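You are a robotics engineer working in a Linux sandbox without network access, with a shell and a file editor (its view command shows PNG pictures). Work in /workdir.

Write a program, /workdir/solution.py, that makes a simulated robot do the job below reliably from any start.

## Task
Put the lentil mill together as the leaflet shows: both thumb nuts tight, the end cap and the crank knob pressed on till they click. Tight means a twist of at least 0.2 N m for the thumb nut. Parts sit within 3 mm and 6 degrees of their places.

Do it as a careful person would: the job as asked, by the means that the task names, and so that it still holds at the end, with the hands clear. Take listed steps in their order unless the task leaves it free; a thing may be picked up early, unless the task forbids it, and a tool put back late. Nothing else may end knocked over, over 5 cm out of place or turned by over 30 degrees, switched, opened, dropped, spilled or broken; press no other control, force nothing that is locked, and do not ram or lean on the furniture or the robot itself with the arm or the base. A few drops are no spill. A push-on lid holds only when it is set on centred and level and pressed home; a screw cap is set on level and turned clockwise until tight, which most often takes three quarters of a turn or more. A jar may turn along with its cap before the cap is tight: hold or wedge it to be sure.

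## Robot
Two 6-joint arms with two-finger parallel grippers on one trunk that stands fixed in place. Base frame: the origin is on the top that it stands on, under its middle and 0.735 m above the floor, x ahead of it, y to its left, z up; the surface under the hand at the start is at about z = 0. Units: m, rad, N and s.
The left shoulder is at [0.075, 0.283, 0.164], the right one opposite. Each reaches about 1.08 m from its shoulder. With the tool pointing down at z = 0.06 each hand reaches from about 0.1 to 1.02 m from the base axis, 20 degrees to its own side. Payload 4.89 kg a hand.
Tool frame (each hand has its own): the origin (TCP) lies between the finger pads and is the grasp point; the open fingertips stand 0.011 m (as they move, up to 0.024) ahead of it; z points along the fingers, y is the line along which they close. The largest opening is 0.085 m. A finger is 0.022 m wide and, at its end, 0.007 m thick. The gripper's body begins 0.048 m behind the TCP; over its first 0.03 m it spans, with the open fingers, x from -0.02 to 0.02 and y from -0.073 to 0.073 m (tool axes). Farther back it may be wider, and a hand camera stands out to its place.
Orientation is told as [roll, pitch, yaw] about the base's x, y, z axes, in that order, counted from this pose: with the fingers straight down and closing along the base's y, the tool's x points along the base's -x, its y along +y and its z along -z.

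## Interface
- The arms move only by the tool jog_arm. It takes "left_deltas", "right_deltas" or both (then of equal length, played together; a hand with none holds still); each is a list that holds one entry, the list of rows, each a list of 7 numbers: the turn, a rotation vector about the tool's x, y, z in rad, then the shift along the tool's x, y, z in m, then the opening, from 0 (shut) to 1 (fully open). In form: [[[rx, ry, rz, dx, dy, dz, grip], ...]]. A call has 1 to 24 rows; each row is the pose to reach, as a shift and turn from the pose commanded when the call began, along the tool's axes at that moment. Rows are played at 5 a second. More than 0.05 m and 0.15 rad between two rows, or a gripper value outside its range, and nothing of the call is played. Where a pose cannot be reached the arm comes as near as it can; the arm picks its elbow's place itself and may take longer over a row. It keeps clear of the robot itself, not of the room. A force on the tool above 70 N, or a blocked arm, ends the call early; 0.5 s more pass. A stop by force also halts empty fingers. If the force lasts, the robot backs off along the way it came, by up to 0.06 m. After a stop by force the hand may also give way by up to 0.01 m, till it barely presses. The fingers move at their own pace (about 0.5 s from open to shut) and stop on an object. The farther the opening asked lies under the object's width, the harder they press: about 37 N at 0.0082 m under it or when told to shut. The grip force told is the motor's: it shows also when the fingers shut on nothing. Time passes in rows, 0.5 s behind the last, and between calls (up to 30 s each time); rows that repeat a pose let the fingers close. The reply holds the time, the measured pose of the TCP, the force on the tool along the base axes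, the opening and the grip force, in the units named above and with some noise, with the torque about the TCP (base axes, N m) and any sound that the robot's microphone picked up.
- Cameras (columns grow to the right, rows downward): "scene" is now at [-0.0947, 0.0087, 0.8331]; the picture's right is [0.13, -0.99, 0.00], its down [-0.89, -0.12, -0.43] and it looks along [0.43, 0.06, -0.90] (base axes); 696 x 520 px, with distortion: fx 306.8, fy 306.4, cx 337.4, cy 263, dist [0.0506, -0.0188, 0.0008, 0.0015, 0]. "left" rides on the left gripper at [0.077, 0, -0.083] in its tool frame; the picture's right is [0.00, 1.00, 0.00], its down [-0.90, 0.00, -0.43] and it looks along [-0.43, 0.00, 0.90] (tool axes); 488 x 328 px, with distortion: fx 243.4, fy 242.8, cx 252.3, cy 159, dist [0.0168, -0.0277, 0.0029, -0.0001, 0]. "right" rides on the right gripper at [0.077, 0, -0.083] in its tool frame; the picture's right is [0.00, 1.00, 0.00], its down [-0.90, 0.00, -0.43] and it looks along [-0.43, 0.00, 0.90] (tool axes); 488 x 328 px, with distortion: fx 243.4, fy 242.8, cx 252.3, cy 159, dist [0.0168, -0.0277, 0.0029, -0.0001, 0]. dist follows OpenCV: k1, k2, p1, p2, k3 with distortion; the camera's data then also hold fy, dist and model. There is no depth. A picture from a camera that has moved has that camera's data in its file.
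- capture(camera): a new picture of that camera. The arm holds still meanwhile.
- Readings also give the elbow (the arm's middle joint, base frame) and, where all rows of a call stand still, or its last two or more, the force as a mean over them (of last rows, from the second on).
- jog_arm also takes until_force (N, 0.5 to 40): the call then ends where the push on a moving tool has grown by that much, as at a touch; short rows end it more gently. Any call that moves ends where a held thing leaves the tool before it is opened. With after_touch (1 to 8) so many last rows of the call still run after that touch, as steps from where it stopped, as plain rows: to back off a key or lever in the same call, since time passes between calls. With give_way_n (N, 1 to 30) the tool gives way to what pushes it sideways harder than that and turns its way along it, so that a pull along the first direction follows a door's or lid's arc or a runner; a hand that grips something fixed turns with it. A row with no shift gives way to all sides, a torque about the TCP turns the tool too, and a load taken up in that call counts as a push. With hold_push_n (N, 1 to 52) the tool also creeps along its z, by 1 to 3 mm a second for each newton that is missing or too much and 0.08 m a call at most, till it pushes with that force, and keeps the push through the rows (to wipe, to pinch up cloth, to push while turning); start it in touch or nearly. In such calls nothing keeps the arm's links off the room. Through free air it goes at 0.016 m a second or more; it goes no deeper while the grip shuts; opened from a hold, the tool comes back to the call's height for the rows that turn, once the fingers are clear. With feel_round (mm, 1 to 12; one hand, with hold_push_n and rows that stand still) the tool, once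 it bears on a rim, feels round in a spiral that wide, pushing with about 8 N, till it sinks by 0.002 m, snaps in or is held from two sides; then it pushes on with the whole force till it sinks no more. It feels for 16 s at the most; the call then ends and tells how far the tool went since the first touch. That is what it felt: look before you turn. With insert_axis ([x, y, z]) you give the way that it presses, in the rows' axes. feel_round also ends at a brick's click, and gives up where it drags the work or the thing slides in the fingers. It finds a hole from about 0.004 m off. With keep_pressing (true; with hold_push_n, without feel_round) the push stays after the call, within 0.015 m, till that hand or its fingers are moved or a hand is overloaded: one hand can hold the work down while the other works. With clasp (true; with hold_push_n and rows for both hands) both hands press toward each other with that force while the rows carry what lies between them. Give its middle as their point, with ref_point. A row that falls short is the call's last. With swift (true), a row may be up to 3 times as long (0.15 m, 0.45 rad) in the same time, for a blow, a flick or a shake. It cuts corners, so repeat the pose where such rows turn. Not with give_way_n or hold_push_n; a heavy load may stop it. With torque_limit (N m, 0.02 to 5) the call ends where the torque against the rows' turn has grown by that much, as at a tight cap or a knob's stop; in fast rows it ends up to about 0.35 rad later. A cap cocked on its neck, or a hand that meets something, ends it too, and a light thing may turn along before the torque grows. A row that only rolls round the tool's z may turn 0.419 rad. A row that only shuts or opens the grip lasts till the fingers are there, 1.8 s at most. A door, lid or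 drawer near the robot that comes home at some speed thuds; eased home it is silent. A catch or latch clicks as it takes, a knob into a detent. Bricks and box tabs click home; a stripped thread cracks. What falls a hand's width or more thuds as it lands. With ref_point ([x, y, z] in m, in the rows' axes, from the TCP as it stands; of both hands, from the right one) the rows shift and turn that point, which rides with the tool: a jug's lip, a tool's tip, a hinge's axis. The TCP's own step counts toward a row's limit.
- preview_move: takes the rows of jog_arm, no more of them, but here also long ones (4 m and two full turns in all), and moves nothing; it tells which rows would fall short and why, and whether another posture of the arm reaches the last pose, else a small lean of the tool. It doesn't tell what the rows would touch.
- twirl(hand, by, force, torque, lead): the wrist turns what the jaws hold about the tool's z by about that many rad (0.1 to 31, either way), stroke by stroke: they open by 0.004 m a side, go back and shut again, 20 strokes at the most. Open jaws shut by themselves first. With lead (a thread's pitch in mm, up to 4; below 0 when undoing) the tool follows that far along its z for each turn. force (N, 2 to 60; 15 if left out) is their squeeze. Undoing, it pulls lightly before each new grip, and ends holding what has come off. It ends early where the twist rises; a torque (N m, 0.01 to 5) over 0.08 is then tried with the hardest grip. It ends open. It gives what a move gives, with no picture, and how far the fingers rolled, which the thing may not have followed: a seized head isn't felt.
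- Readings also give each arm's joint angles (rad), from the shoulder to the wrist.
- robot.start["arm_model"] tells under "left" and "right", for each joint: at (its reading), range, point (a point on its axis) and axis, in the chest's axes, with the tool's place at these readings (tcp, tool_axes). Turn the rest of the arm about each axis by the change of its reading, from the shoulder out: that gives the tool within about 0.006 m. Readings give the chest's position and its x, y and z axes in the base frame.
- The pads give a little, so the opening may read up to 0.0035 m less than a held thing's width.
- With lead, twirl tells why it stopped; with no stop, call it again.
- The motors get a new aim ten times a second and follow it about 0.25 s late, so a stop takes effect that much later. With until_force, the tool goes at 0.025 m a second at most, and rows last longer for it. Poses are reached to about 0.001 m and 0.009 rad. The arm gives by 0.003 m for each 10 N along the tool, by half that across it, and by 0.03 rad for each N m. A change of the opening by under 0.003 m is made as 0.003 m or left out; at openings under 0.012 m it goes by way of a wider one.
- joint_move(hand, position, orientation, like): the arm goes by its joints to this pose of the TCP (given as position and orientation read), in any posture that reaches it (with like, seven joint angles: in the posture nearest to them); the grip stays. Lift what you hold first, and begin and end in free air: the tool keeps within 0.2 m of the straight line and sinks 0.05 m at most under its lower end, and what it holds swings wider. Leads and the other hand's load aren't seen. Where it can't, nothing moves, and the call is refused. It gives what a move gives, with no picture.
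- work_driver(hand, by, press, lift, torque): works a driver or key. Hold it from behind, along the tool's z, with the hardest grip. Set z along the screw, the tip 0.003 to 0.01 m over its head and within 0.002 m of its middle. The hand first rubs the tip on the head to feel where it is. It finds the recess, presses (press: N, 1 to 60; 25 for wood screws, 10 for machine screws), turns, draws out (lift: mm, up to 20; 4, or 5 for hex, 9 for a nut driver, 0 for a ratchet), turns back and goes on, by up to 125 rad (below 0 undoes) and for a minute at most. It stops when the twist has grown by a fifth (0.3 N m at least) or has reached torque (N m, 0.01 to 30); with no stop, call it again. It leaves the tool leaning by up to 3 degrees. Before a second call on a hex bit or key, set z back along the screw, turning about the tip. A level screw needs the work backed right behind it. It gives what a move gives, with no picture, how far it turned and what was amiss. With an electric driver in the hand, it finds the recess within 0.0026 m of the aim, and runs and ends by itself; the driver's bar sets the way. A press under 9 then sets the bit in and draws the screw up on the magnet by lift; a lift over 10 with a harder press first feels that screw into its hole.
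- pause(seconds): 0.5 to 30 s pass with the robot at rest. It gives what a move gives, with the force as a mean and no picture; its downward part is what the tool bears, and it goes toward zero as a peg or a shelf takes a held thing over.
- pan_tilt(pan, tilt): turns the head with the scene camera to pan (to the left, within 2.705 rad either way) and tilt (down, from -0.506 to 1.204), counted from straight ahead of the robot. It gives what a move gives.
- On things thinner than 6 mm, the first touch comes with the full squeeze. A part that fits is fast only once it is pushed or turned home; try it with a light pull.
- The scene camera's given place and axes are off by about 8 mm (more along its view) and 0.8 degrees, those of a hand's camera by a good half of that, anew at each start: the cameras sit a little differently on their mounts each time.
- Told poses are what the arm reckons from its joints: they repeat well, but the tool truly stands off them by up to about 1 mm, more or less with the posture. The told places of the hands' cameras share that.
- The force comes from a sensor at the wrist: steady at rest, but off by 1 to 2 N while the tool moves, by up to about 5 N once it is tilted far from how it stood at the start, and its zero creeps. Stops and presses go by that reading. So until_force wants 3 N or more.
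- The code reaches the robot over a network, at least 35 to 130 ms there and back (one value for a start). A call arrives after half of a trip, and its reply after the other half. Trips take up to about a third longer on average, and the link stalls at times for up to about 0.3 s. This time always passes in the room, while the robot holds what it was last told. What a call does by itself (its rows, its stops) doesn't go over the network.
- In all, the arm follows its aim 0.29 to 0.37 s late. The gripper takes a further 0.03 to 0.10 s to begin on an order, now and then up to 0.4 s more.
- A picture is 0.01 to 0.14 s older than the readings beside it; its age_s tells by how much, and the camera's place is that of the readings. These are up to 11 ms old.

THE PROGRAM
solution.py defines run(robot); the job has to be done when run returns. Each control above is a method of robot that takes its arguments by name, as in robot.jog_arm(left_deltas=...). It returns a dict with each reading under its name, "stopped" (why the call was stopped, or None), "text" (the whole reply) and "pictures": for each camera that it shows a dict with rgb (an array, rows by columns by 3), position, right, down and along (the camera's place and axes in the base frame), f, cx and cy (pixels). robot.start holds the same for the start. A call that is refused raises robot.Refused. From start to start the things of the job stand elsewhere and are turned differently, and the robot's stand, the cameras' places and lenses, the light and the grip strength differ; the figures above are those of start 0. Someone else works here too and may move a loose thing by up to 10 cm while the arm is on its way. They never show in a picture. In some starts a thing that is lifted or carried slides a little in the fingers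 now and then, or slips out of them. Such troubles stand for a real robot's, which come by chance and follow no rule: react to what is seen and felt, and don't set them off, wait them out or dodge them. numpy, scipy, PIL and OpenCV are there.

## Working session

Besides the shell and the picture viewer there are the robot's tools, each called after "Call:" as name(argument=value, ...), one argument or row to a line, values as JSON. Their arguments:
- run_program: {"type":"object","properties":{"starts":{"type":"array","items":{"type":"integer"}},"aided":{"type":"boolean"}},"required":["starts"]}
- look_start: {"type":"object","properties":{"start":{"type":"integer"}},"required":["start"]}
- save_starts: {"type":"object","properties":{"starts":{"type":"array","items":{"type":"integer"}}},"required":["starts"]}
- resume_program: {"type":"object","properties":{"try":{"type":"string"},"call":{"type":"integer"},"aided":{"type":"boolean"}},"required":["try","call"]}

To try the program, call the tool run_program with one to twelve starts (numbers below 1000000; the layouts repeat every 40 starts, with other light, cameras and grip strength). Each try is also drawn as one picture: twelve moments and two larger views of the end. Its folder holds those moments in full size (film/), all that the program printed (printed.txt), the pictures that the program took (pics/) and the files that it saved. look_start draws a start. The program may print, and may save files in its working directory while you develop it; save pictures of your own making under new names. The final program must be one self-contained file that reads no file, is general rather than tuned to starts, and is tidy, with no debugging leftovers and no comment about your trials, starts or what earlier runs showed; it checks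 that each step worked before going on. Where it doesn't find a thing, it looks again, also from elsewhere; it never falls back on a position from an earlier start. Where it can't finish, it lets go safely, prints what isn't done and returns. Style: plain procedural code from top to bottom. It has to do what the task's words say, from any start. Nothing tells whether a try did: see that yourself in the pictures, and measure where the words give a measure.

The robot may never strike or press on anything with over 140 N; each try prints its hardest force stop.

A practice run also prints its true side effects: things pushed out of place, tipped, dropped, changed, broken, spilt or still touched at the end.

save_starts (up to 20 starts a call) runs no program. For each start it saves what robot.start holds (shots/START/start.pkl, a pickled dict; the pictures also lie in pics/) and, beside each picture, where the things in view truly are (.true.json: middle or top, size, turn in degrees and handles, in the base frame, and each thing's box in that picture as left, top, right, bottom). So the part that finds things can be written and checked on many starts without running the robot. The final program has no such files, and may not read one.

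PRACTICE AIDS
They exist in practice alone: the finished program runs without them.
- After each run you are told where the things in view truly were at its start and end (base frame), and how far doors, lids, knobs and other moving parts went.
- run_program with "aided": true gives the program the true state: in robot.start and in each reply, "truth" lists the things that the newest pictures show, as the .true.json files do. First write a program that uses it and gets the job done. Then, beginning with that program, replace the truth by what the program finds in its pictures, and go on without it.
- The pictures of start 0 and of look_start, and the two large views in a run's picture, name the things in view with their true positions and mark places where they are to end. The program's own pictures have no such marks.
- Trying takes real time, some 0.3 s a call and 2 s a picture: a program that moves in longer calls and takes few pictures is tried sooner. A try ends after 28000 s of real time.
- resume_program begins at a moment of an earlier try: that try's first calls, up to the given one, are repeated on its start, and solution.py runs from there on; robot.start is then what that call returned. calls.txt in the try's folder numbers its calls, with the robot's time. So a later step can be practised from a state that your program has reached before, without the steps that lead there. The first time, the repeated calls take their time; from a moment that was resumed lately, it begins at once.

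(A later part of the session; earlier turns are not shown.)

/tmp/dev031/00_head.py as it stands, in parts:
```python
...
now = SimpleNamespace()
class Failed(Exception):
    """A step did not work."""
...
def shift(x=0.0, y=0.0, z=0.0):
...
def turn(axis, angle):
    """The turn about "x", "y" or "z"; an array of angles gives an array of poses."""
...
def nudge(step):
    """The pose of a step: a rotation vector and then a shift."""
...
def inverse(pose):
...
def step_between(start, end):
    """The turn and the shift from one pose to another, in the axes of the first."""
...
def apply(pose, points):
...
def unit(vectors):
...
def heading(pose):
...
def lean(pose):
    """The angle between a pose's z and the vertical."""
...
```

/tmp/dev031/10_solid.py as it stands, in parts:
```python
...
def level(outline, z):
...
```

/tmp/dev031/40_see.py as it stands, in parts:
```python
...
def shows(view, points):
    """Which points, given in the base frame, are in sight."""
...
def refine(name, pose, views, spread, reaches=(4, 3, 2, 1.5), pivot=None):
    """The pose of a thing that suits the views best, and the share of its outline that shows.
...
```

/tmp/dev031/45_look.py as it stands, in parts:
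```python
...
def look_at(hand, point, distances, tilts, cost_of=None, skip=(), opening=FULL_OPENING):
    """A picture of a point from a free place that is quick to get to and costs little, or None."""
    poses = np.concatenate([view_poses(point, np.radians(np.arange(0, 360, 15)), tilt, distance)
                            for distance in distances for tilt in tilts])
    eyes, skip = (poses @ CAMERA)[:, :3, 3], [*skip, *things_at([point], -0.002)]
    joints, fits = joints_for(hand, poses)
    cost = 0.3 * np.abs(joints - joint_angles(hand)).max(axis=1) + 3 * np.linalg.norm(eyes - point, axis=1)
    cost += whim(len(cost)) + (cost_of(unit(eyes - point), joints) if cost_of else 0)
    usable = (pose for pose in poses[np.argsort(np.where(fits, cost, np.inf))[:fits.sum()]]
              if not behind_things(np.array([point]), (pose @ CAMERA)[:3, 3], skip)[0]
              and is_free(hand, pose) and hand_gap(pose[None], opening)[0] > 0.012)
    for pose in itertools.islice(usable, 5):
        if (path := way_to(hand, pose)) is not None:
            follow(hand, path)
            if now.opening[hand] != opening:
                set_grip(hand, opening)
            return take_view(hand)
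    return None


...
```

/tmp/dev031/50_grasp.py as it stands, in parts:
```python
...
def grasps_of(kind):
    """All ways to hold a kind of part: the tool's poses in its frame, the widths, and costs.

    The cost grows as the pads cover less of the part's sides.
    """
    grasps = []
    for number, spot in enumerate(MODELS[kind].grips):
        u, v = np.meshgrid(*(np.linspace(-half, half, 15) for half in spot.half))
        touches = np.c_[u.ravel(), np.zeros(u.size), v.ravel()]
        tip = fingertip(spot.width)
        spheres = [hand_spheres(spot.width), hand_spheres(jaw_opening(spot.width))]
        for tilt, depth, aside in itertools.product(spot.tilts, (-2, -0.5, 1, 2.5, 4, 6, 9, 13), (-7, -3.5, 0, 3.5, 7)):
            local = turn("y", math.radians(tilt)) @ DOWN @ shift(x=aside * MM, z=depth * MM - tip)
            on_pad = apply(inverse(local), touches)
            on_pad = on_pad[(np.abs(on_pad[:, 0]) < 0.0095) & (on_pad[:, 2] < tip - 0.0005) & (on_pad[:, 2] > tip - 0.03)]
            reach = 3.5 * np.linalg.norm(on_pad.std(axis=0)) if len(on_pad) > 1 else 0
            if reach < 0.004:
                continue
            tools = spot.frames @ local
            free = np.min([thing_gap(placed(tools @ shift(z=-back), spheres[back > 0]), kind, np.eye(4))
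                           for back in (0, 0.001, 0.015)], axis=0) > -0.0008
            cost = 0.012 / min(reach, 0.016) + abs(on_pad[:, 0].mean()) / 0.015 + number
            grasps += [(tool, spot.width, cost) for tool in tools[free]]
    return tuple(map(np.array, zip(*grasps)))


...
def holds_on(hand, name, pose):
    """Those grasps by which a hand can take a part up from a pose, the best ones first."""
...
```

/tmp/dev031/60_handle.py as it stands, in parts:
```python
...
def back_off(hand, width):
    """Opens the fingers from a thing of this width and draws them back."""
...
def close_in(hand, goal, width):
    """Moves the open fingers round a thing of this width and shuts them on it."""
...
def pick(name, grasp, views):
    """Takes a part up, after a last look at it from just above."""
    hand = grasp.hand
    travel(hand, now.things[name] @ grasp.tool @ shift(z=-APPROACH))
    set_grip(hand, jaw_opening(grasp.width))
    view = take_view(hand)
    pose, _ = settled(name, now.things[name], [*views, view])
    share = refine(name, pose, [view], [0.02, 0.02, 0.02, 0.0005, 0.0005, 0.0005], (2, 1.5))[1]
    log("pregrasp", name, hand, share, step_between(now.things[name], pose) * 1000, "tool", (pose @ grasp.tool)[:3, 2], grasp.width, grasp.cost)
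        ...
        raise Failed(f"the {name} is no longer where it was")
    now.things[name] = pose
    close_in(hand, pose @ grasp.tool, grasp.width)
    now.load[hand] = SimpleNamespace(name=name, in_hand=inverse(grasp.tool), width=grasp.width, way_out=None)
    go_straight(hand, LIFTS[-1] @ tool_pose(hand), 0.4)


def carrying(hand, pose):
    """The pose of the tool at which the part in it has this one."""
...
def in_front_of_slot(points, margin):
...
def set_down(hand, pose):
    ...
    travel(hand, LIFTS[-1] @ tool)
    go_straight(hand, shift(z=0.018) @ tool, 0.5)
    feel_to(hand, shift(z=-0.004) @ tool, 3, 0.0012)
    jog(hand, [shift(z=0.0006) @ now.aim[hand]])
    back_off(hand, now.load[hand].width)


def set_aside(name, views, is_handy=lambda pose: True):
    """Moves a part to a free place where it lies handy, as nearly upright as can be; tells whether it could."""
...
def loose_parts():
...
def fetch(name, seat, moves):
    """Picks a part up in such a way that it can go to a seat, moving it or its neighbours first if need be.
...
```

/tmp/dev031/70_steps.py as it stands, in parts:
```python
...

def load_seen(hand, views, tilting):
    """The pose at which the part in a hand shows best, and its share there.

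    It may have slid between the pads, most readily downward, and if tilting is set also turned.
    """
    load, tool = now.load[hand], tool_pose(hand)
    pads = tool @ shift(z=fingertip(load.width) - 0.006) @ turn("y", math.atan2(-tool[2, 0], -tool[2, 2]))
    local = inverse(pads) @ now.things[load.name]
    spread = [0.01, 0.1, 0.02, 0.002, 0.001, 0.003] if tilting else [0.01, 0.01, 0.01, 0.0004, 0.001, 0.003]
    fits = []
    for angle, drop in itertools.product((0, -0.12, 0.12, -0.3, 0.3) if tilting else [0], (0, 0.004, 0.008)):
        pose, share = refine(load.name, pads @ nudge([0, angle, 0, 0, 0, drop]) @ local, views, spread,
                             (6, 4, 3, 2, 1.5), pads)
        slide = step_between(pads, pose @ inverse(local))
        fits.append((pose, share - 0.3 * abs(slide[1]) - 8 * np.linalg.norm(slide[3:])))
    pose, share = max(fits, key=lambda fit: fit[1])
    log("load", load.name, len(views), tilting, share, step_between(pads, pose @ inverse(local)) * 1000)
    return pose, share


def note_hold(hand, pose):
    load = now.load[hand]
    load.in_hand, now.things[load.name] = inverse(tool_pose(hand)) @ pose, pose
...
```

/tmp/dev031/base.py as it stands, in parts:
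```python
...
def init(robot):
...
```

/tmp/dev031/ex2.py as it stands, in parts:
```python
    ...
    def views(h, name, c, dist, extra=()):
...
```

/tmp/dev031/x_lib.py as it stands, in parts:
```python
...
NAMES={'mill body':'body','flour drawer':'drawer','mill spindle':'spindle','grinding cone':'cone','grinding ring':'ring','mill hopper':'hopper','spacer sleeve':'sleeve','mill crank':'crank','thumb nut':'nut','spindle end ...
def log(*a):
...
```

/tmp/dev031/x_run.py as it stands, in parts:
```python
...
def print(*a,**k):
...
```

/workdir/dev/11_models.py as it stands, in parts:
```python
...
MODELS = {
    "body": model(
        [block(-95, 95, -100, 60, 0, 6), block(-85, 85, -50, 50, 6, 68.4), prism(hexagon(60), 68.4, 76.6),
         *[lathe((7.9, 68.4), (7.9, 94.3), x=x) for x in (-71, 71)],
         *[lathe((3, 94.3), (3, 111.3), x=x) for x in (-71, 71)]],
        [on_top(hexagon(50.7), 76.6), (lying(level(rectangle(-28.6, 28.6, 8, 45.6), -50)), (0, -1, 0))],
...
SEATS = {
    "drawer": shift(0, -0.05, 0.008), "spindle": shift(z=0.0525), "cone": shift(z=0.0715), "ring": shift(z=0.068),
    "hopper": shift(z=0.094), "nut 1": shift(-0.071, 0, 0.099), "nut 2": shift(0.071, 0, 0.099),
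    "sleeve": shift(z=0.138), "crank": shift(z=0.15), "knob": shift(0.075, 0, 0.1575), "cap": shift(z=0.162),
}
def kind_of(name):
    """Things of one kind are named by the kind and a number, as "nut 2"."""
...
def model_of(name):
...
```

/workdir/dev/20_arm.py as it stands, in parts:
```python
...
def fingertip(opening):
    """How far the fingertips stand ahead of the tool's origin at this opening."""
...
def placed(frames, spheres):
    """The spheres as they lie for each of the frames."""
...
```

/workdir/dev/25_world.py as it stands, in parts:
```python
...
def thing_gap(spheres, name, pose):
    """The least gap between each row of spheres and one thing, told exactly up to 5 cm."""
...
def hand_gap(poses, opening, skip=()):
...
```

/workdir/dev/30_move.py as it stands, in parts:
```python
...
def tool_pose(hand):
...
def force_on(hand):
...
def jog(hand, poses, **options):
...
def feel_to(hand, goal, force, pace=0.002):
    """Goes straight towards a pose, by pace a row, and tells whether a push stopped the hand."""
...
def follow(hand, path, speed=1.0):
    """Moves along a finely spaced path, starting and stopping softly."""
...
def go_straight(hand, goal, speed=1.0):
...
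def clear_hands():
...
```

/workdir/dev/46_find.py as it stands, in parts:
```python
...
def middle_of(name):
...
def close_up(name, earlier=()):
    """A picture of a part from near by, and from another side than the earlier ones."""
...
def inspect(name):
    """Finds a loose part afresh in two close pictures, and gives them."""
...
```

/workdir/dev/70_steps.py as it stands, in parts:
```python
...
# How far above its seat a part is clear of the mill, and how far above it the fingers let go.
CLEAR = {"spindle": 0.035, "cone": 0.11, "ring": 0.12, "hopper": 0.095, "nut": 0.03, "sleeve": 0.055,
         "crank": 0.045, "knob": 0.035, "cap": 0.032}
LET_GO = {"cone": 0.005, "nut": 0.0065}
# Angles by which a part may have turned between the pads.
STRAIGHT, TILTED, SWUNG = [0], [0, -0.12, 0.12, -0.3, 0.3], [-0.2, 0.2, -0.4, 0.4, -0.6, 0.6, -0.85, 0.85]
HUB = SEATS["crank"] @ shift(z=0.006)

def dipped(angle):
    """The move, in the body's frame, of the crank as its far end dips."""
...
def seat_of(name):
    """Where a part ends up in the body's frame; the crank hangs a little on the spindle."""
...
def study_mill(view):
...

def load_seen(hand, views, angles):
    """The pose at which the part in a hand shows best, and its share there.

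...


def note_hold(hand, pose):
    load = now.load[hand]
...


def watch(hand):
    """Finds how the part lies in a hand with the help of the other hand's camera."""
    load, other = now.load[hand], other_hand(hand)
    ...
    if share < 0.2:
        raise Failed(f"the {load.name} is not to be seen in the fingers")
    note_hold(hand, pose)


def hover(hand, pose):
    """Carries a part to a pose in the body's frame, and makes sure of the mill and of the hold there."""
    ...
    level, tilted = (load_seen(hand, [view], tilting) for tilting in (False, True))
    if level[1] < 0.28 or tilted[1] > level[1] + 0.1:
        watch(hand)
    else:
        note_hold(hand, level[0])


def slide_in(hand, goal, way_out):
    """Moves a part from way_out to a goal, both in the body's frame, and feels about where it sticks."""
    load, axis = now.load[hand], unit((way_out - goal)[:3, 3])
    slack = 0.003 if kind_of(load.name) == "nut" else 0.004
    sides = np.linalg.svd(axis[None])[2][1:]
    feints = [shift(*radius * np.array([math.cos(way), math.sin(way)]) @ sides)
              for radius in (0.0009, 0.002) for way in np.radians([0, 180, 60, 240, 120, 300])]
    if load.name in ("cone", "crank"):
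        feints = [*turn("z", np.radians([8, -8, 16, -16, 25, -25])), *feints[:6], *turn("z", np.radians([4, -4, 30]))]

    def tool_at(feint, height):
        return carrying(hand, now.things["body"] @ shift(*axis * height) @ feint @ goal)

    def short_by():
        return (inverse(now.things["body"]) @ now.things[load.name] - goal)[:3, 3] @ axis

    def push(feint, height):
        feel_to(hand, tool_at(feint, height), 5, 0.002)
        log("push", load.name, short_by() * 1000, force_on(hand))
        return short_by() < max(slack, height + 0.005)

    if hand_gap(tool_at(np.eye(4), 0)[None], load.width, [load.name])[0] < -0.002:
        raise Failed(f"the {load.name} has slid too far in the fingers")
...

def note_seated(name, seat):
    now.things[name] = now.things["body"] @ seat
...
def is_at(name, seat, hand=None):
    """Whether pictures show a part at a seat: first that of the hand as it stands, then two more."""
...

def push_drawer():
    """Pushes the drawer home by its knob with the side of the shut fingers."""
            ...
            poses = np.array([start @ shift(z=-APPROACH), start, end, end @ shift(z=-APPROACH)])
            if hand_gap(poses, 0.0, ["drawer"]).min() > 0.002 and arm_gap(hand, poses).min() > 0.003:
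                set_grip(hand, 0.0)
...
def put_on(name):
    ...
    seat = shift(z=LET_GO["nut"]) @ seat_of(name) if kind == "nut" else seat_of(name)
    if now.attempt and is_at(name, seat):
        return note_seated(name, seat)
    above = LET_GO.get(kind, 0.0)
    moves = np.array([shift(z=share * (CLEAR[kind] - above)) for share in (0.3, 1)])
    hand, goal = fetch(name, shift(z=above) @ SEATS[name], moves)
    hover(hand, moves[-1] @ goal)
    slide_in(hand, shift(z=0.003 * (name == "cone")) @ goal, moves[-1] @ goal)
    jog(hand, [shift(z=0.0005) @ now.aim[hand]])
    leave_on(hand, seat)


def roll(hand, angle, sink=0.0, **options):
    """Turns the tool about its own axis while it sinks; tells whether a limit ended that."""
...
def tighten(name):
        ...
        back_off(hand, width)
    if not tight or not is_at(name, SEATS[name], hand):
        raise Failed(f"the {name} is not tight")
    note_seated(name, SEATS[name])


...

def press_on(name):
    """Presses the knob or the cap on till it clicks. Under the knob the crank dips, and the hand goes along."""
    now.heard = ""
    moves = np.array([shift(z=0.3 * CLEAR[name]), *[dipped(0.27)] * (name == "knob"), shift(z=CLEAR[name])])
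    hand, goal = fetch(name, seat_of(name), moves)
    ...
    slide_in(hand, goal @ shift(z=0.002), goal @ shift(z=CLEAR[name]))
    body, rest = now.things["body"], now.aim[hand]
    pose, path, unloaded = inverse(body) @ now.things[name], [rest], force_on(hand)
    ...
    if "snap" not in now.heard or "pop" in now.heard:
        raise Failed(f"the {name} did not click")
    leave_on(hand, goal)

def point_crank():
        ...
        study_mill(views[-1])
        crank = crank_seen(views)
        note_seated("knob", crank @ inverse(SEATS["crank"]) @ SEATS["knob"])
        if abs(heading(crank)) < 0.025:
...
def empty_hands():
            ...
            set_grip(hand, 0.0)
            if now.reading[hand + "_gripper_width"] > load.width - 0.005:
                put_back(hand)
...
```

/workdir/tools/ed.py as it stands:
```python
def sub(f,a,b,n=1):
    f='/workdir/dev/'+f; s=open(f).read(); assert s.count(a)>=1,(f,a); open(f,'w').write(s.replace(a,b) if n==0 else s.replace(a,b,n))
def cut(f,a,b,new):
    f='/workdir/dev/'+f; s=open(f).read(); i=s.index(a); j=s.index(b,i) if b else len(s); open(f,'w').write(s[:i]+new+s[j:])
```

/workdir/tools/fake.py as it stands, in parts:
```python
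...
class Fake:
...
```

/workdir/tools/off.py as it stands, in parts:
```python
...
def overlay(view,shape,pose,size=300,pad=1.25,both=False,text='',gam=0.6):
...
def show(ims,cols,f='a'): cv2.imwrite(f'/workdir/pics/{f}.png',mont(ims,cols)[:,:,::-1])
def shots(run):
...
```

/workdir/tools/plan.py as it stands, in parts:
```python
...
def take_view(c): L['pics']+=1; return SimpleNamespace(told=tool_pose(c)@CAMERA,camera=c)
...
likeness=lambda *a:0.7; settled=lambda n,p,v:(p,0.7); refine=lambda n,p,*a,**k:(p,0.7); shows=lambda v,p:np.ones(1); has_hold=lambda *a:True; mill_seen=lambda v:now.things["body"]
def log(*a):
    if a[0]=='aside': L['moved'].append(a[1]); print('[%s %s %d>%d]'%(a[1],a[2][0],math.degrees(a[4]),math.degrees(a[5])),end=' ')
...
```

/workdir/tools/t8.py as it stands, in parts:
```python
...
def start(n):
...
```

```bash
cd /workdir && for s in 1 2 3 5 6 7 13 19 30; do echo -n "$s: "; for k in knob cap; do grep "press $k" runs/031_start$s/log.txt | sed 's/\[ */[/g' | awk -F'[][]' '{split($4,a," "); printf "%d ",a[3]}'; echo -n "| "; done; echo; done; grep -h 'twirl\|turned' runs/031_start[123]/log.txt | cut -c1-150 | head; grep -h 'drawer left' runs/031_*/log.txt | awk '{printf "%s ",$6}'
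```

```text
1: 0 2 3 4 7 7 8 10 11 | 1 3 6 9 | 
2: -1 0 0 1 1 3 4 7 7 | | 
3: 0 1 2 4 5 6 7 9 11 12 | 1 4 7 10 | 
5: -1 0 2 3 4 4 8 9 | 1 3 7 8 | 
6: 2 1 4 5 6 8 9 10 | 1 3 5 | 
7: 1 2 3 5 6 7 9 8 8 | 1 4 7 8 | 
13: 0 0 1 4 4 6 8 9 13 | 1 3 5 8 | 
19: -1 0 2 3 4 6 6 9 11 12 | 1 4 6 8 | 
30: 0 2 3 4 5 7 9 11 | 1 3 6 | 
[248 677s] turned 33
[249 677s]   <twirl> the twist at the wrist rose to the torque asked for None 6.144
[307 836s] turned 33
[308 836s]   <twirl> the twist at the wrist rose to the torque asked for None 3.997
[232 633s] turned 33
[233 633s]   <twirl> the twist at the wrist rose to the torque asked for None 6.144
[328 906s] turned 33
[329 906s]   <twirl> the twist at the wrist rose to the torque asked for None 5.149
[224 639s] turned 33
[225 639s]   <twirl> the twist at the wrist rose to the torque asked for None 6.353
0.7418 -0.0801 0.7791 0.5596 0.7631 0.773 0.3592 0.7597 1.225 0.7127 1.156 0.7636 1.355 0.788 0.1744 0.8735 0.2507 0.849 0.1827 0.7483 0.6122 0.767 -0.3498 
```

```bash
cd /workdir && cat > tools/t24.py <<'E'
exec(open('/workdir/tools/cmp.py').read().split("if __name__")[0])
for n,name,c0,c1 in((1,'cap',416,420),(6,'nut 1',222,227),(14,'spindle',76,82),(19,'ring',170,176)):
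    S=shots('031_start%d'%n); a=[s for s in S if s['call']==c0][0]; L=[s for s in S if s['call']>c1]
    p0=apply(a['things'][name],model_of(name).middle); print(n,name,'from',p0*1000,'body',a['things']['body'][:2,3]*1000)
    for s in L[:3]:
        T=[(t['centre'],t['tilt']) for t in s['truth'] if NAMES.get(t['name'])==kind_of(name)]
        print('   ',s['call'],T)
E
python3 tools/t24.py; for x in 1:417,421 6:224,228 14:78,83 19:172,177; do sed -n ${x#*:}p runs/031_start${x%:*}/calls.txt | tr '\n' ';'; echo; done
```

```text
1 cap from [ 301.9  -499.08   11.63] body [325.52  -8.05]
    426 [([0.263, -0.357, 0.018], 90)]
    430 [([0.263, -0.357, 0.018], 90)]
    433 [([0.263, -0.357, 0.018], 90)]
6 nut 1 from [ 281.5  -491.81   13.81] body [304.76 -10.43]
    234 [([0.474, 0.014, 0.013], 0), ([0.379, -0.403, 0.023], 0)]
    238 [([0.474, 0.014, 0.013], 0), ([0.379, -0.403, 0.023], 0)]
    241 [([0.474, 0.014, 0.013], 0), ([0.379, -0.403, 0.023], 0)]
14 spindle from [300.02 455.43  71.39] body [349.85 185.78]
    88 [([0.242, 0.359, 0.006], 92)]
    91 [([0.242, 0.359, 0.006], 92)]
    94 [([0.242, 0.359, 0.006], 92)]
19 ring from [176.36 197.64  20.56] body [341.99 -28.58]
    184 [([0.178, 0.197, 0.019], 14)]
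    188 [([0.178, 0.197, 0.019], 14)]
    192 [([0.178, 0.197, 0.019], 14)]
417 1160.4 s jog_arm;418 1162.7 s jog_arm;419 1163.9 s jog_arm;420 1165.2 s jog_arm;421 1166.1 s jog_arm;
224 643.1 s jog_arm;225 644.2 s jog_arm;226 646.1 s jog_arm;227 650.2 s jog_arm;228 651.1 s jog_arm;
78 251.7 s jog_arm;79 252.9 s jog_arm;80 254.9 s jog_arm;81 255.3 s preview_move;82 257.6 s jog_arm;83 258.6 s jog_arm;
172 497.3 s jog_arm;173 499.1 s jog_arm;174 501.0 s jog_arm;175 501.4 s preview_move;176 502.7 s jog_arm;177 503.6 s jog_arm;
```

```bash
cd /workdir && cat > /tmp/e1.py <<'E'
exec(open('/workdir/tools/ed.py').read())
sub('70_steps.py','STRAIGHT, TILTED, SWUNG = [0], [0, -0.12, 0.12, -0.3, 0.3], [-0.2, 0.2, -0.4, 0.4, -0.6, 0.6, -0.85, 0.85]\n','')
sub('70_steps.py','# Angles by which a part may have turned between the pads.\n','')
cut('70_steps.py','def load_seen','def note_hold','''def load_seen(hand, views, tilting):
    """The pose at which the part in a hand shows best, and its share there.

    It may have slid between the pads, most readily downward, and if tilting is set also turned.
    """
    load, tool = now.load[hand], tool_pose(hand)
    pads = tool @ shift(z=fingertip(load.width) - 0.006) @ turn("y", math.atan2(-tool[2, 0], -tool[2, 2]))
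    local = inverse(pads) @ now.things[load.name]
    spread = [0.01, 0.1, 0.02, 0.002, 0.001, 0.003] if tilting else [0.01, 0.01, 0.01, 0.0004, 0.001, 0.003]
    far = max(0.009, np.ptp(model_of(load.name).corners[:, 2]) / 5)
    fits = []
    for angle, drop in itertools.product((0, -0.12, 0.12, -0.3, 0.3) if tilting else [0], np.arange(0, far, 0.004)):
        pose, share = refine(load.name, pads @ nudge([0, angle, 0, 0, 0, drop]) @ local, views, spread,
                             (6, 4, 3, 2, 1.5), pads)
        slide = step_between(pads, pose @ inverse(local))
        fits.append((pose, share - 0.3 * abs(slide[1]) - 0.07 * np.linalg.norm(slide[3:]) / far))
    pose, share = max(fits, key=lambda fit: fit[1])
    log("load", load.name, len(views), tilting, share, step_between(pads, pose @ inverse(local)) * 1000)
    return pose, share


''')
sub('70_steps.py','''CLEAR = {"spindle": 0.035, "cone": 0.11, "ring": 0.12, "hopper": 0.095,''','''CLEAR = {"spindle": 0.05, "cone": 0.116, "ring": 0.124, "hopper": 0.098,''')
sub('70_steps.py','''    """Finds how the part lies in a hand with the help of the other hand's camera."""''','''    """Finds how the part lies in a hand with the help of the other hand's camera, and gives the views."""''')
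sub('70_steps.py','''        raise Failed(f"the {load.name} is not to be seen in the fingers")
    note_hold(hand, pose)
''','''        raise Failed(f"the {load.name} is not to be seen in the fingers")
    note_hold(hand, pose)
    return views
''')
sub('70_steps.py','''    if level[1] < 0.28 or tilted[1] > level[1] + 0.1:
        watch(hand)
    else:
        note_hold(hand, level[0])
''','''    if level[1] < 0.28 or tilted[1] > level[1] + 0.1:
        return watch(hand)
    note_hold(hand, level[0])
    return [view]


def crank_seen(views):
    """The pose of the crank in the body's frame as the views show it, and its share there."""
    body = now.things["body"]
    fits = [refine("crank", body @ turn("z", angle) @ seat_of("crank"), views,
                   [0.015, 0.015, 0.1, 0.0007, 0.0007, 0.0007], pivot=body @ HUB) for angle in np.arange(-5, 6) * 0.11]
    pose, share = max(fits, key=lambda fit: fit[1])
    log("crank", share, step_between(body @ seat_of("crank"), pose) * 1000)
    return inverse(body) @ pose, share


def offset_for(name, views):
    """How far the place for the knob or the cap is off, in the body's frame, as the crank stands in the views."""
    if name in ("knob", "cap"):
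        crank, share = crank_seen(views)
        if share > 0.25:
            note_seated("crank", crank)
        crank = inverse(now.things["body"]) @ now.things["crank"]
        if name == "knob":
            return crank @ inverse(seat_of("crank"))
        return shift(*apply(crank, [0, 0, 0.006])[:2])
    return np.eye(4)
''')
cut('70_steps.py','def slide_in','def note_seated','''def slide_in(hand, seat, way_out, views):
    """Moves a part to a seat from a shift away, both in the body's frame, and feels about where it sticks.

    Gives the seat as it turned out to lie.
    """
    load, axis = now.load[hand], unit(way_out[:3, 3])
    slack = 0.003 if kind_of(load.name) == "nut" else 0.004
    sides = np.linalg.svd(axis[None])[2][1:]
    feints = [shift(*radius * np.array([math.cos(way), math.sin(way)]) @ sides)
              for radius, phase in ((0.0009, 0), (0.0018, 30), (0.0028, 0))
              for way in np.radians([0, 180, 60, 240, 120, 300]) + math.radians(phase)]
    if load.name in ("cone", "crank"):
        twists = turn("z", np.radians([8, -8, 16, -16, 25, -25, 4, -4, 30]))
        feints = [*twists[:2], *feints[:6], *twists[2:], *feints[6:12]]

    def tool_at(feint, height):
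        return carrying(hand, now.things["body"] @ shift(*axis * height) @ shift(*feint[:3, 3]) @ goal
                        @ turn("z", heading(feint)))

    def short_by():
        return (inverse(now.things["body"]) @ now.things[load.name] - goal)[:3, 3] @ axis

    def push(feint, height):
        log("off", step_between(now.aim[hand], tool_pose(hand)) * 1000)
        feel_to(hand, tool_at(feint, height), 5, 0.002)
        log("push", load.name, short_by() * 1000, force_on(hand))
        return short_by() < max(slack, height + 0.005)

    goal = offset_for(load.name, views) @ seat
    if hand_gap(tool_at(np.eye(4), 0)[None], load.width, [load.name])[0] < -0.002:
        raise Failed(f"the {load.name} has slid too far in the fingers")
    go_straight(hand, tool_at(np.eye(4), way_out[:3, 3] @ axis), 0.5)
    load.way_out = now.aim[hand]
    if push(np.eye(4), -0.004):
        return goal
    jog(hand, [tool_at(np.eye(4), short_by() + 0.003)])
    goal = offset_for(load.name, watch(hand)) @ seat
    stuck = max(0.0, short_by() - 0.003)
    for feint in [np.eye(4), *feints]:
        go_straight(hand, tool_at(feint, stuck + 0.003), 0.5)
        if push(feint, max(-0.004, stuck - 0.009)) and (stuck < 0.005 or push(shift(*feint[:3, 3]), -0.004)):
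            return shift(*feint[:3, 3]) @ goal
        if short_by() < stuck - 0.004:
            stuck = short_by()
        jog(hand, [tool_at(feint, stuck + 0.003)])
    raise Failed(f"the {load.name} does not go in")


''')
E
sed -n '/^def is_at/,/^def start_drawer/p' dev/70_steps.py | head -3; grep -n "feint" /tmp/dev031/70_steps.py | head -3
```

```text
def is_at(name, seat, hand=None):
    """Whether pictures show a part at a seat: first that of the hand as it stands, then two more."""
    known, views = now.things.get(name), []
113:    feints = [shift(*radius * np.array([math.cos(way), math.sin(way)]) @ sides)
116:        feints = [*turn("z", np.radians([8, -8, 16, -16, 25, -25])), *feints[:6], *turn("z", np.radians([4, -4, 30]))]
118:    def tool_at(feint, height):
```

```bash
cd /workdir && cat >> /tmp/e1.py <<'E'
sub('70_steps.py','''        return carrying(hand, now.things["body"] @ shift(*axis * height) @ shift(*feint[:3, 3]) @ goal
                        @ turn("z", heading(feint)))''','''        return carrying(hand, now.things["body"] @ shift(*axis * height) @ feint @ goal)''')
cut('70_steps.py','def is_at','def push_drawer','''def is_at(name, seat, hand=None):
    """Whether pictures show a part at a seat, which is then noted: first that of the hand as it stands, then more."""
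    known, views = now.things.get(name), []
    now.things[name] = now.things["body"] @ seat
    try:
        for number in range(3):
            views.append(take_view(hand) if hand and not number else close_up(name, views))
            study_mill(views[-1])
            swing = turn("z", heading(crank_seen(views[-1:])[0])) if name == "crank" else offset_for(name, views[-1:])
            place = now.things["body"] @ swing @ seat
            pose, share = refine(name, place, views[-1:], [0.02, 0.02, 0.04, 0.001, 0.001, 0.002])
            miss = step_between(place, pose)
            log("at", name, share, miss * 1000)
            if share > 0.33 and np.linalg.norm(miss[3:]) < 0.003 and np.linalg.norm(miss[:2]) < 0.1:
                note_seated(name, swing @ seat)
                known = now.things[name]
                return True
            if share < 0.15 and not hand:
                break
        if name in now.seated:
            now.seated.remove(name)
        return False
    finally:
        now.things.pop(name)
        if known is not None:
            now.things[name] = known


def leave_on(hand, seat):
    """Lets go of a part on the mill and checks that it sits there."""
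    name = now.load[hand].name
    back_off(hand, now.load[hand].width)
    if not is_at(name, seat, hand):
        raise Failed(f"the {name} does not sit in its place")


def start_drawer():
    """Sets the drawer half way into its slot."""
    half_in = shift(y=-0.045) @ SEATS["drawer"]
    if now.attempt and is_at("drawer", shift(y=0.003) @ half_in):
        return
    for name in loose_parts():
        if name != "drawer" and in_front_of_slot(middle_of(name)[None], model_of(name).radius)[0]:
            set_aside(name, inspect(name))
    moves = np.array([shift(y=-0.016), shift(y=-0.052), shift(0, -0.06, 0.02)])
    hand, goal = fetch("drawer", shift(z=0.002) @ half_in, moves)
    views = hover(hand, moves[-1] @ goal)
    go_straight(hand, carrying(hand, now.things["body"] @ shift(z=0.002) @ moves[1] @ goal), 0.5)
    feel_to(hand, shift(z=-0.008) @ now.aim[hand], 3, 0.0008)
    goal[2, 3] = (inverse(now.things["body"]) @ now.things["drawer"])[2, 3] + 0.0008
    log("plate", goal[2, 3] * 1000, force_on(hand))
    slide_in(hand, goal, moves[1], views)
    leave_on(hand, shift(y=0.003) @ half_in)


''')
cut('70_steps.py','    if now.attempt and is_at(name, seat):','def roll','''    if now.attempt and is_at(name, seat):
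        return
    above = LET_GO.get(kind, 0.0)
    moves = np.array([shift(z=share * (CLEAR[kind] - above)) for share in (0.3, 1)])
    hand, goal = fetch(name, shift(z=above) @ SEATS[name], moves)
    views = hover(hand, moves[-1] @ goal)
    slide_in(hand, shift(z=0.003 * (name == "cone")) @ goal, moves[-1], views)
    jog(hand, [shift(z=0.0005) @ now.aim[hand]])
    leave_on(hand, seat)


''')
sub('70_steps.py','''    if not tight or not is_at(name, SEATS[name], hand):
        raise Failed(f"the {name} is not tight")
    note_seated(name, SEATS[name])
''','''    if not tight or not is_at(name, SEATS[name], hand):
        raise Failed(f"the {name} is not tight")
''')
i=open('/workdir/dev/70_steps.py').read().rindex('def crank_seen'); s=open('/workdir/dev/70_steps.py').read(); s=s[:i]+s[s.index('def press_on'):]; open('/workdir/dev/70_steps.py','w').write(s)
cut('70_steps.py','    now.heard = ""\n','    body, rest = ','''    if now.attempt and "snap" in now.heard and is_at(name, seat_of(name)):
        return
    moves = np.array([shift(z=0.3 * CLEAR[name]), *[dipped(0.27)] * (name == "knob"), shift(z=CLEAR[name])])
    hand, goal = fetch(name, seat_of(name), moves)
    views = hover(hand, moves[-1] @ goal)
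    now.heard = ""
    goal = slide_in(hand, goal @ shift(z=0.002), shift(*goal[:3, 2] * (CLEAR[name] - 0.002)), views)
''')
sub('70_steps.py','''did not click")
    leave_on(hand, goal)''','''did not click")
    leave_on(hand, seat_of(name))''')
sub('70_steps.py','''        crank = crank_seen(views)
        note_seated("knob"''','''        crank, share = crank_seen(views)
        if share < 0.25:
            raise Failed("the crank is not to be seen")
        note_seated("crank", crank)
        note_seated("knob"''')
sub('70_steps.py','> load.width - 0.005:','> 0.003:')
# handling
sub('60_handle.py','''    go_straight(hand, shift(z=0.018) @ tool, 0.5)
    feel_to(hand, shift(z=-0.004) @ tool, 3, 0.0012)
''','''    if not feel_to(hand, shift(z=0.008) @ tool, 3.5, 0.003):
        feel_to(hand, shift(z=-0.004) @ tool, 3, 0.0012)
''')
sub('60_handle.py','''    now.things[name] = pose
    close_in(hand, pose @ grasp.tool, grasp.width)
''','''    if lean(pose) > 1:
        pose = pose @ turn("z", -step_between(now.things[name], pose)[2])
    now.things[name] = pose
    now.missed.append((name, pose))
    close_in(hand, pose @ grasp.tool, grasp.width)
    now.missed.pop()
''')
sub('50_grasp.py','''            free = np.min([thing_gap(placed(tools @ shift(z=-back), spheres[back > 0]), kind, np.eye(4))
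                           for back in (0, 0.001, 0.015)], axis=0) > -0.0008''','''            free = np.min([thing_gap(placed(tools @ shift(x=x, z=-back), spheres[back > 0]), kind, np.eye(4))
                           for x, back in ((-0.002, 0), (0.002, 0), (0, 0.001), (0, 0.015))], axis=0) > -0.0008''')
sub('45_look.py','''            follow(hand, path)
            if now''','''            try:
                follow(hand, path)
            except Failed:
                continue
            if now''')
E
python3 /tmp/e1.py && tools/two.sh tools/plan.py 28 8 7 18 2>&1 | cut -c1-400
```

```text
Still running in the background as job /tmp/bash_jobs.1000/8d15c228e627 (pid 8536).
```

```bash
cd /workdir && cat /tmp/a.txt /tmp/b.txt | cut -c1-600; ps aux | grep plan.py | head -3
```

```text
28: press_on cap: there is no way to take hold of the cap
point_crank : the crank does not stay along the body
point_crank : the crank does not stay along the body
point_crank : the crank does not stay along the body
point_crank : the crank does not stay along the body
point_crank : the crank does not stay along the body
point_crank : the crank does not stay along the body
FAILED 93p 1211/307s
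/workdir/dev/30_move.py:38: UserWarning: Gimbal lock detected. Setting third angle to zero since it is not possible to uniquely determine all angles.
  stopped = record(now.robot.jog_arm(**deltas(hand, steps), **options))["stopped"]
7: [nut 1 r 180>70] (nut 1 5.0) point_crank : the crank does not stay along the body
point_crank : the crank does not stay along the body
point_crank : the crank does not stay along the body
point_crank : the crank does not stay along the body
point_crank : the crank does not stay along the body
point_crank : the crank does not stay along the body
FAILED 98p 1291/236s
/workdir/dev/30_move.py:38: UserWarning: Gimbal lock detected. Setting third angle to zero since it is not possible to uniquely determine all angles.
  stopped = record(now.robot.jog_arm(**deltas(hand, steps), **options))["stopped"]
8: point_crank : the crank does not stay along the body
point_crank : the crank does not stay along the body
point_crank : the crank does not stay along the body
point_crank : the crank does not stay along the body
point_crank : the crank does not stay along the body
point_crank : the crank does not stay along the body
FAILED 95p 1239/316s
18: [cap r 90>90] point_crank : the crank does not stay along the body
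point_crank : the crank does not stay along the body
point_crank : the crank does not stay along the body
point_crank : the crank does not stay along the body
point_crank : the crank does not stay along the body
point_crank : the crank does not stay along the body
FAILED 98p 1271/267s
agent     8670  0.0  0.0   4320  2648 ?        S    14:31   0:00 grep plan.py
```

```bash
cd /workdir && sed -i 's/^def log(\*a):$/crank_seen=lambda v:(seat_of("crank"),.7); _is_at=is_at; is_at=lambda n,s,h=None: bool(h) and _is_at(n,s,h)\ndef log(*a):/' tools/plan.py && cat > tools/t24.py <<'E'
exec(open('/workdir/tools/off.py').read())
W=pickle.load(open('/workdir/tools/worlds.pkl','rb'))[28]
for k,P in W.items(): print(k,apply(P,model_of(k).middle)*1000,round(math.degrees(lean(P))),P[:3,2])
c=apply(W['cap'],MODELS['cap'].middle); print(apply(inverse(W['board 2']),c), inverse(W['board 2'])[:3,:3]@W['cap'][:3,2])
import json
for f in glob.glob('/workdir/shots/28/pics/*.true.json'):
    for t in json.load(open(f))['things']:
        if 'cap' in t['name']: print(f,t)
E
python3 tools/t24.py; ls runs | grep 'start28\|start68'
```

```text
board 1 [335. 215.   5.] 0 [0. 0. 1.]
board 2 [ 322. -402.    5.] 0 [0. 0. 1.]
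drawer [269. 353.  30.] 12 [-0.02  0.21  0.98]
cone [452. 254.  22.] 0 [0. 0. 1.]
ring [213. 162.  23.] 0 [0. 0. 1.]
spindle [343. 135.  71.] 0 [0. 0. 1.]
body [269. -83.  56.] 0 [0. 0. 1.]
leaflet [625. -91. 133.] 0 [0. 0. 1.]
nut 1 [ 403. -260.   13.] 0 [0. 0. 1.]
sleeve [ 477. -296.   16.] 0 [0. 0. 1.]
cap [ 162. -323.    8.] 87 [-0.48  0.88  0.05]
nut 2 [ 254. -367.   23.] 0 [0. 0. 1.]
crank [ 327. -399.   21.] 0 [0. 0. 1.]
hopper [ 468. -425.   32.] 0 [0. 0. 1.]
knob [ 190. -613.   14.] 90 [ 0.97 -0.24  0.  ]
holder [343.  135.   17.5] 0 [0. 0. 1.]
[-0.06 -0.17  0.01] [-0.83 -0.55  0.05]
010_start28
```

```bash
cd /workdir && cat > tools/t24.py <<'E'
sys_argv=None
src=open('/workdir/tools/plan.py').read().split("if len(sys.argv)>1")[0]; exec(src)
L={'pics':0,'moved':[]}; init(Fake(28)); now.things=dict(WORLDS[28]); now.surveyed=True; now.table_middle=-0.1; clear_hands()
c=middle_of('cap')
for k in ('knob','crank','hopper','nut 1','nut 2','sleeve'): now.things.pop(k)
for d in range(0,360,30):
    P=shift(*c)@turn('z',np.radians(d))@turn('y',np.pi/2)@shift(*-MODELS['cap'].middle)
    now.things['cap']=P; H=holds_on('left','cap',P); print(d,len(H[0]),H[2][:1],end='; ')
E
python3 tools/t24.py; python3 - <<'E'
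import pickle,cv2,numpy as np
exec(open('/workdir/tools/off.py').read())
V=load('010_start28'); ims=[]
for v in V:
    if shows(v,np.array([.162,-.323,.008]))[0]: ims.append(overlay(v,MODELS['holder'],shift(.162,-.323,0),size=300,pad=6))
show(ims[:4],4)
E
```

```text
0 32 [1.47]; 30 1 [2.91]; 60 0 []; 90 100 [2.44]; 120 0 []; 150 0 []; 180 21 [1.42]; 210 0 []; 240 0 []; 270 100 [2.44]; 300 0 []; 330 0 []; 
```

View /workdir/pics/a.png

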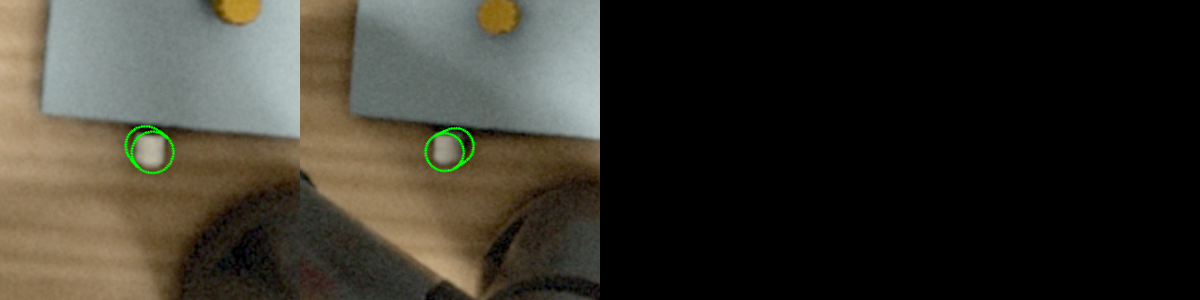

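```bash
cd /workdir && python3 - <<'E'
import glob,pickle,numpy as np,os,cv2
R=[]
for d in os.listdir('shots'):
    s=pickle.load(open(f'shots/{d}/start.pkl','rb'))
    for c,p in s['pictures'].items():
        g=p['rgb']; R.append((c,int(d),g.mean(),(g.min(2)>250).mean(),np.median(g)))
for c in('left','right','scene'):
    r=sorted([x for x in R if x[0]==c],key=lambda x:x[2]); print(c,len(r),[(x[1],int(x[2]),round(x[3],2)) for x in r[:3]+r[len(r)//2:len(r)//2+1]+r[-5:]])
s=pickle.load(open('shots/34/start.pkl','rb')); cv2.imwrite('pics/a.png',np.hstack([s['pictures'][c]['rgb'] for c in('left','right')]+[cv2.resize(s['pictures']['scene']['rgb'],(440,328))])[:,:,::-1])
E
```

```text
left 80 [(0, 79, np.float64(0.0)), (45, 83, np.float64(0.0)), (88, 85, np.float64(0.0)), (32, 112, np.float64(0.0)), (72, 136, np.float64(0.0)), (19, 137, np.float64(0.0)), (49, 138, np.float64(0.0)), (30, 141, np.float64(0.0)), (131, 150, np.float64(0.0))]
right 80 [(125, 89, np.float64(0.0)), (59, 90, np.float64(0.0)), (135, 93, np.float64(0.0)), (25, 113, np.float64(0.0)), (1, 134, np.float64(0.0)), (49, 135, np.float64(0.0)), (10, 136, np.float64(0.0)), (55, 138, np.float64(0.0)), (34, 228, np.float64(0.8))]
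scene 80 [(99, 105, np.float64(0.0)), (126, 112, np.float64(0.0)), (51, 113, np.float64(0.0)), (31, 133, np.float64(0.0)), (25, 154, np.float64(0.01)), (7, 155, np.float64(0.02)), (10, 158, np.float64(0.02)), (95, 158, np.float64(0.01)), (131, 164, np.float64(0.01))]
```

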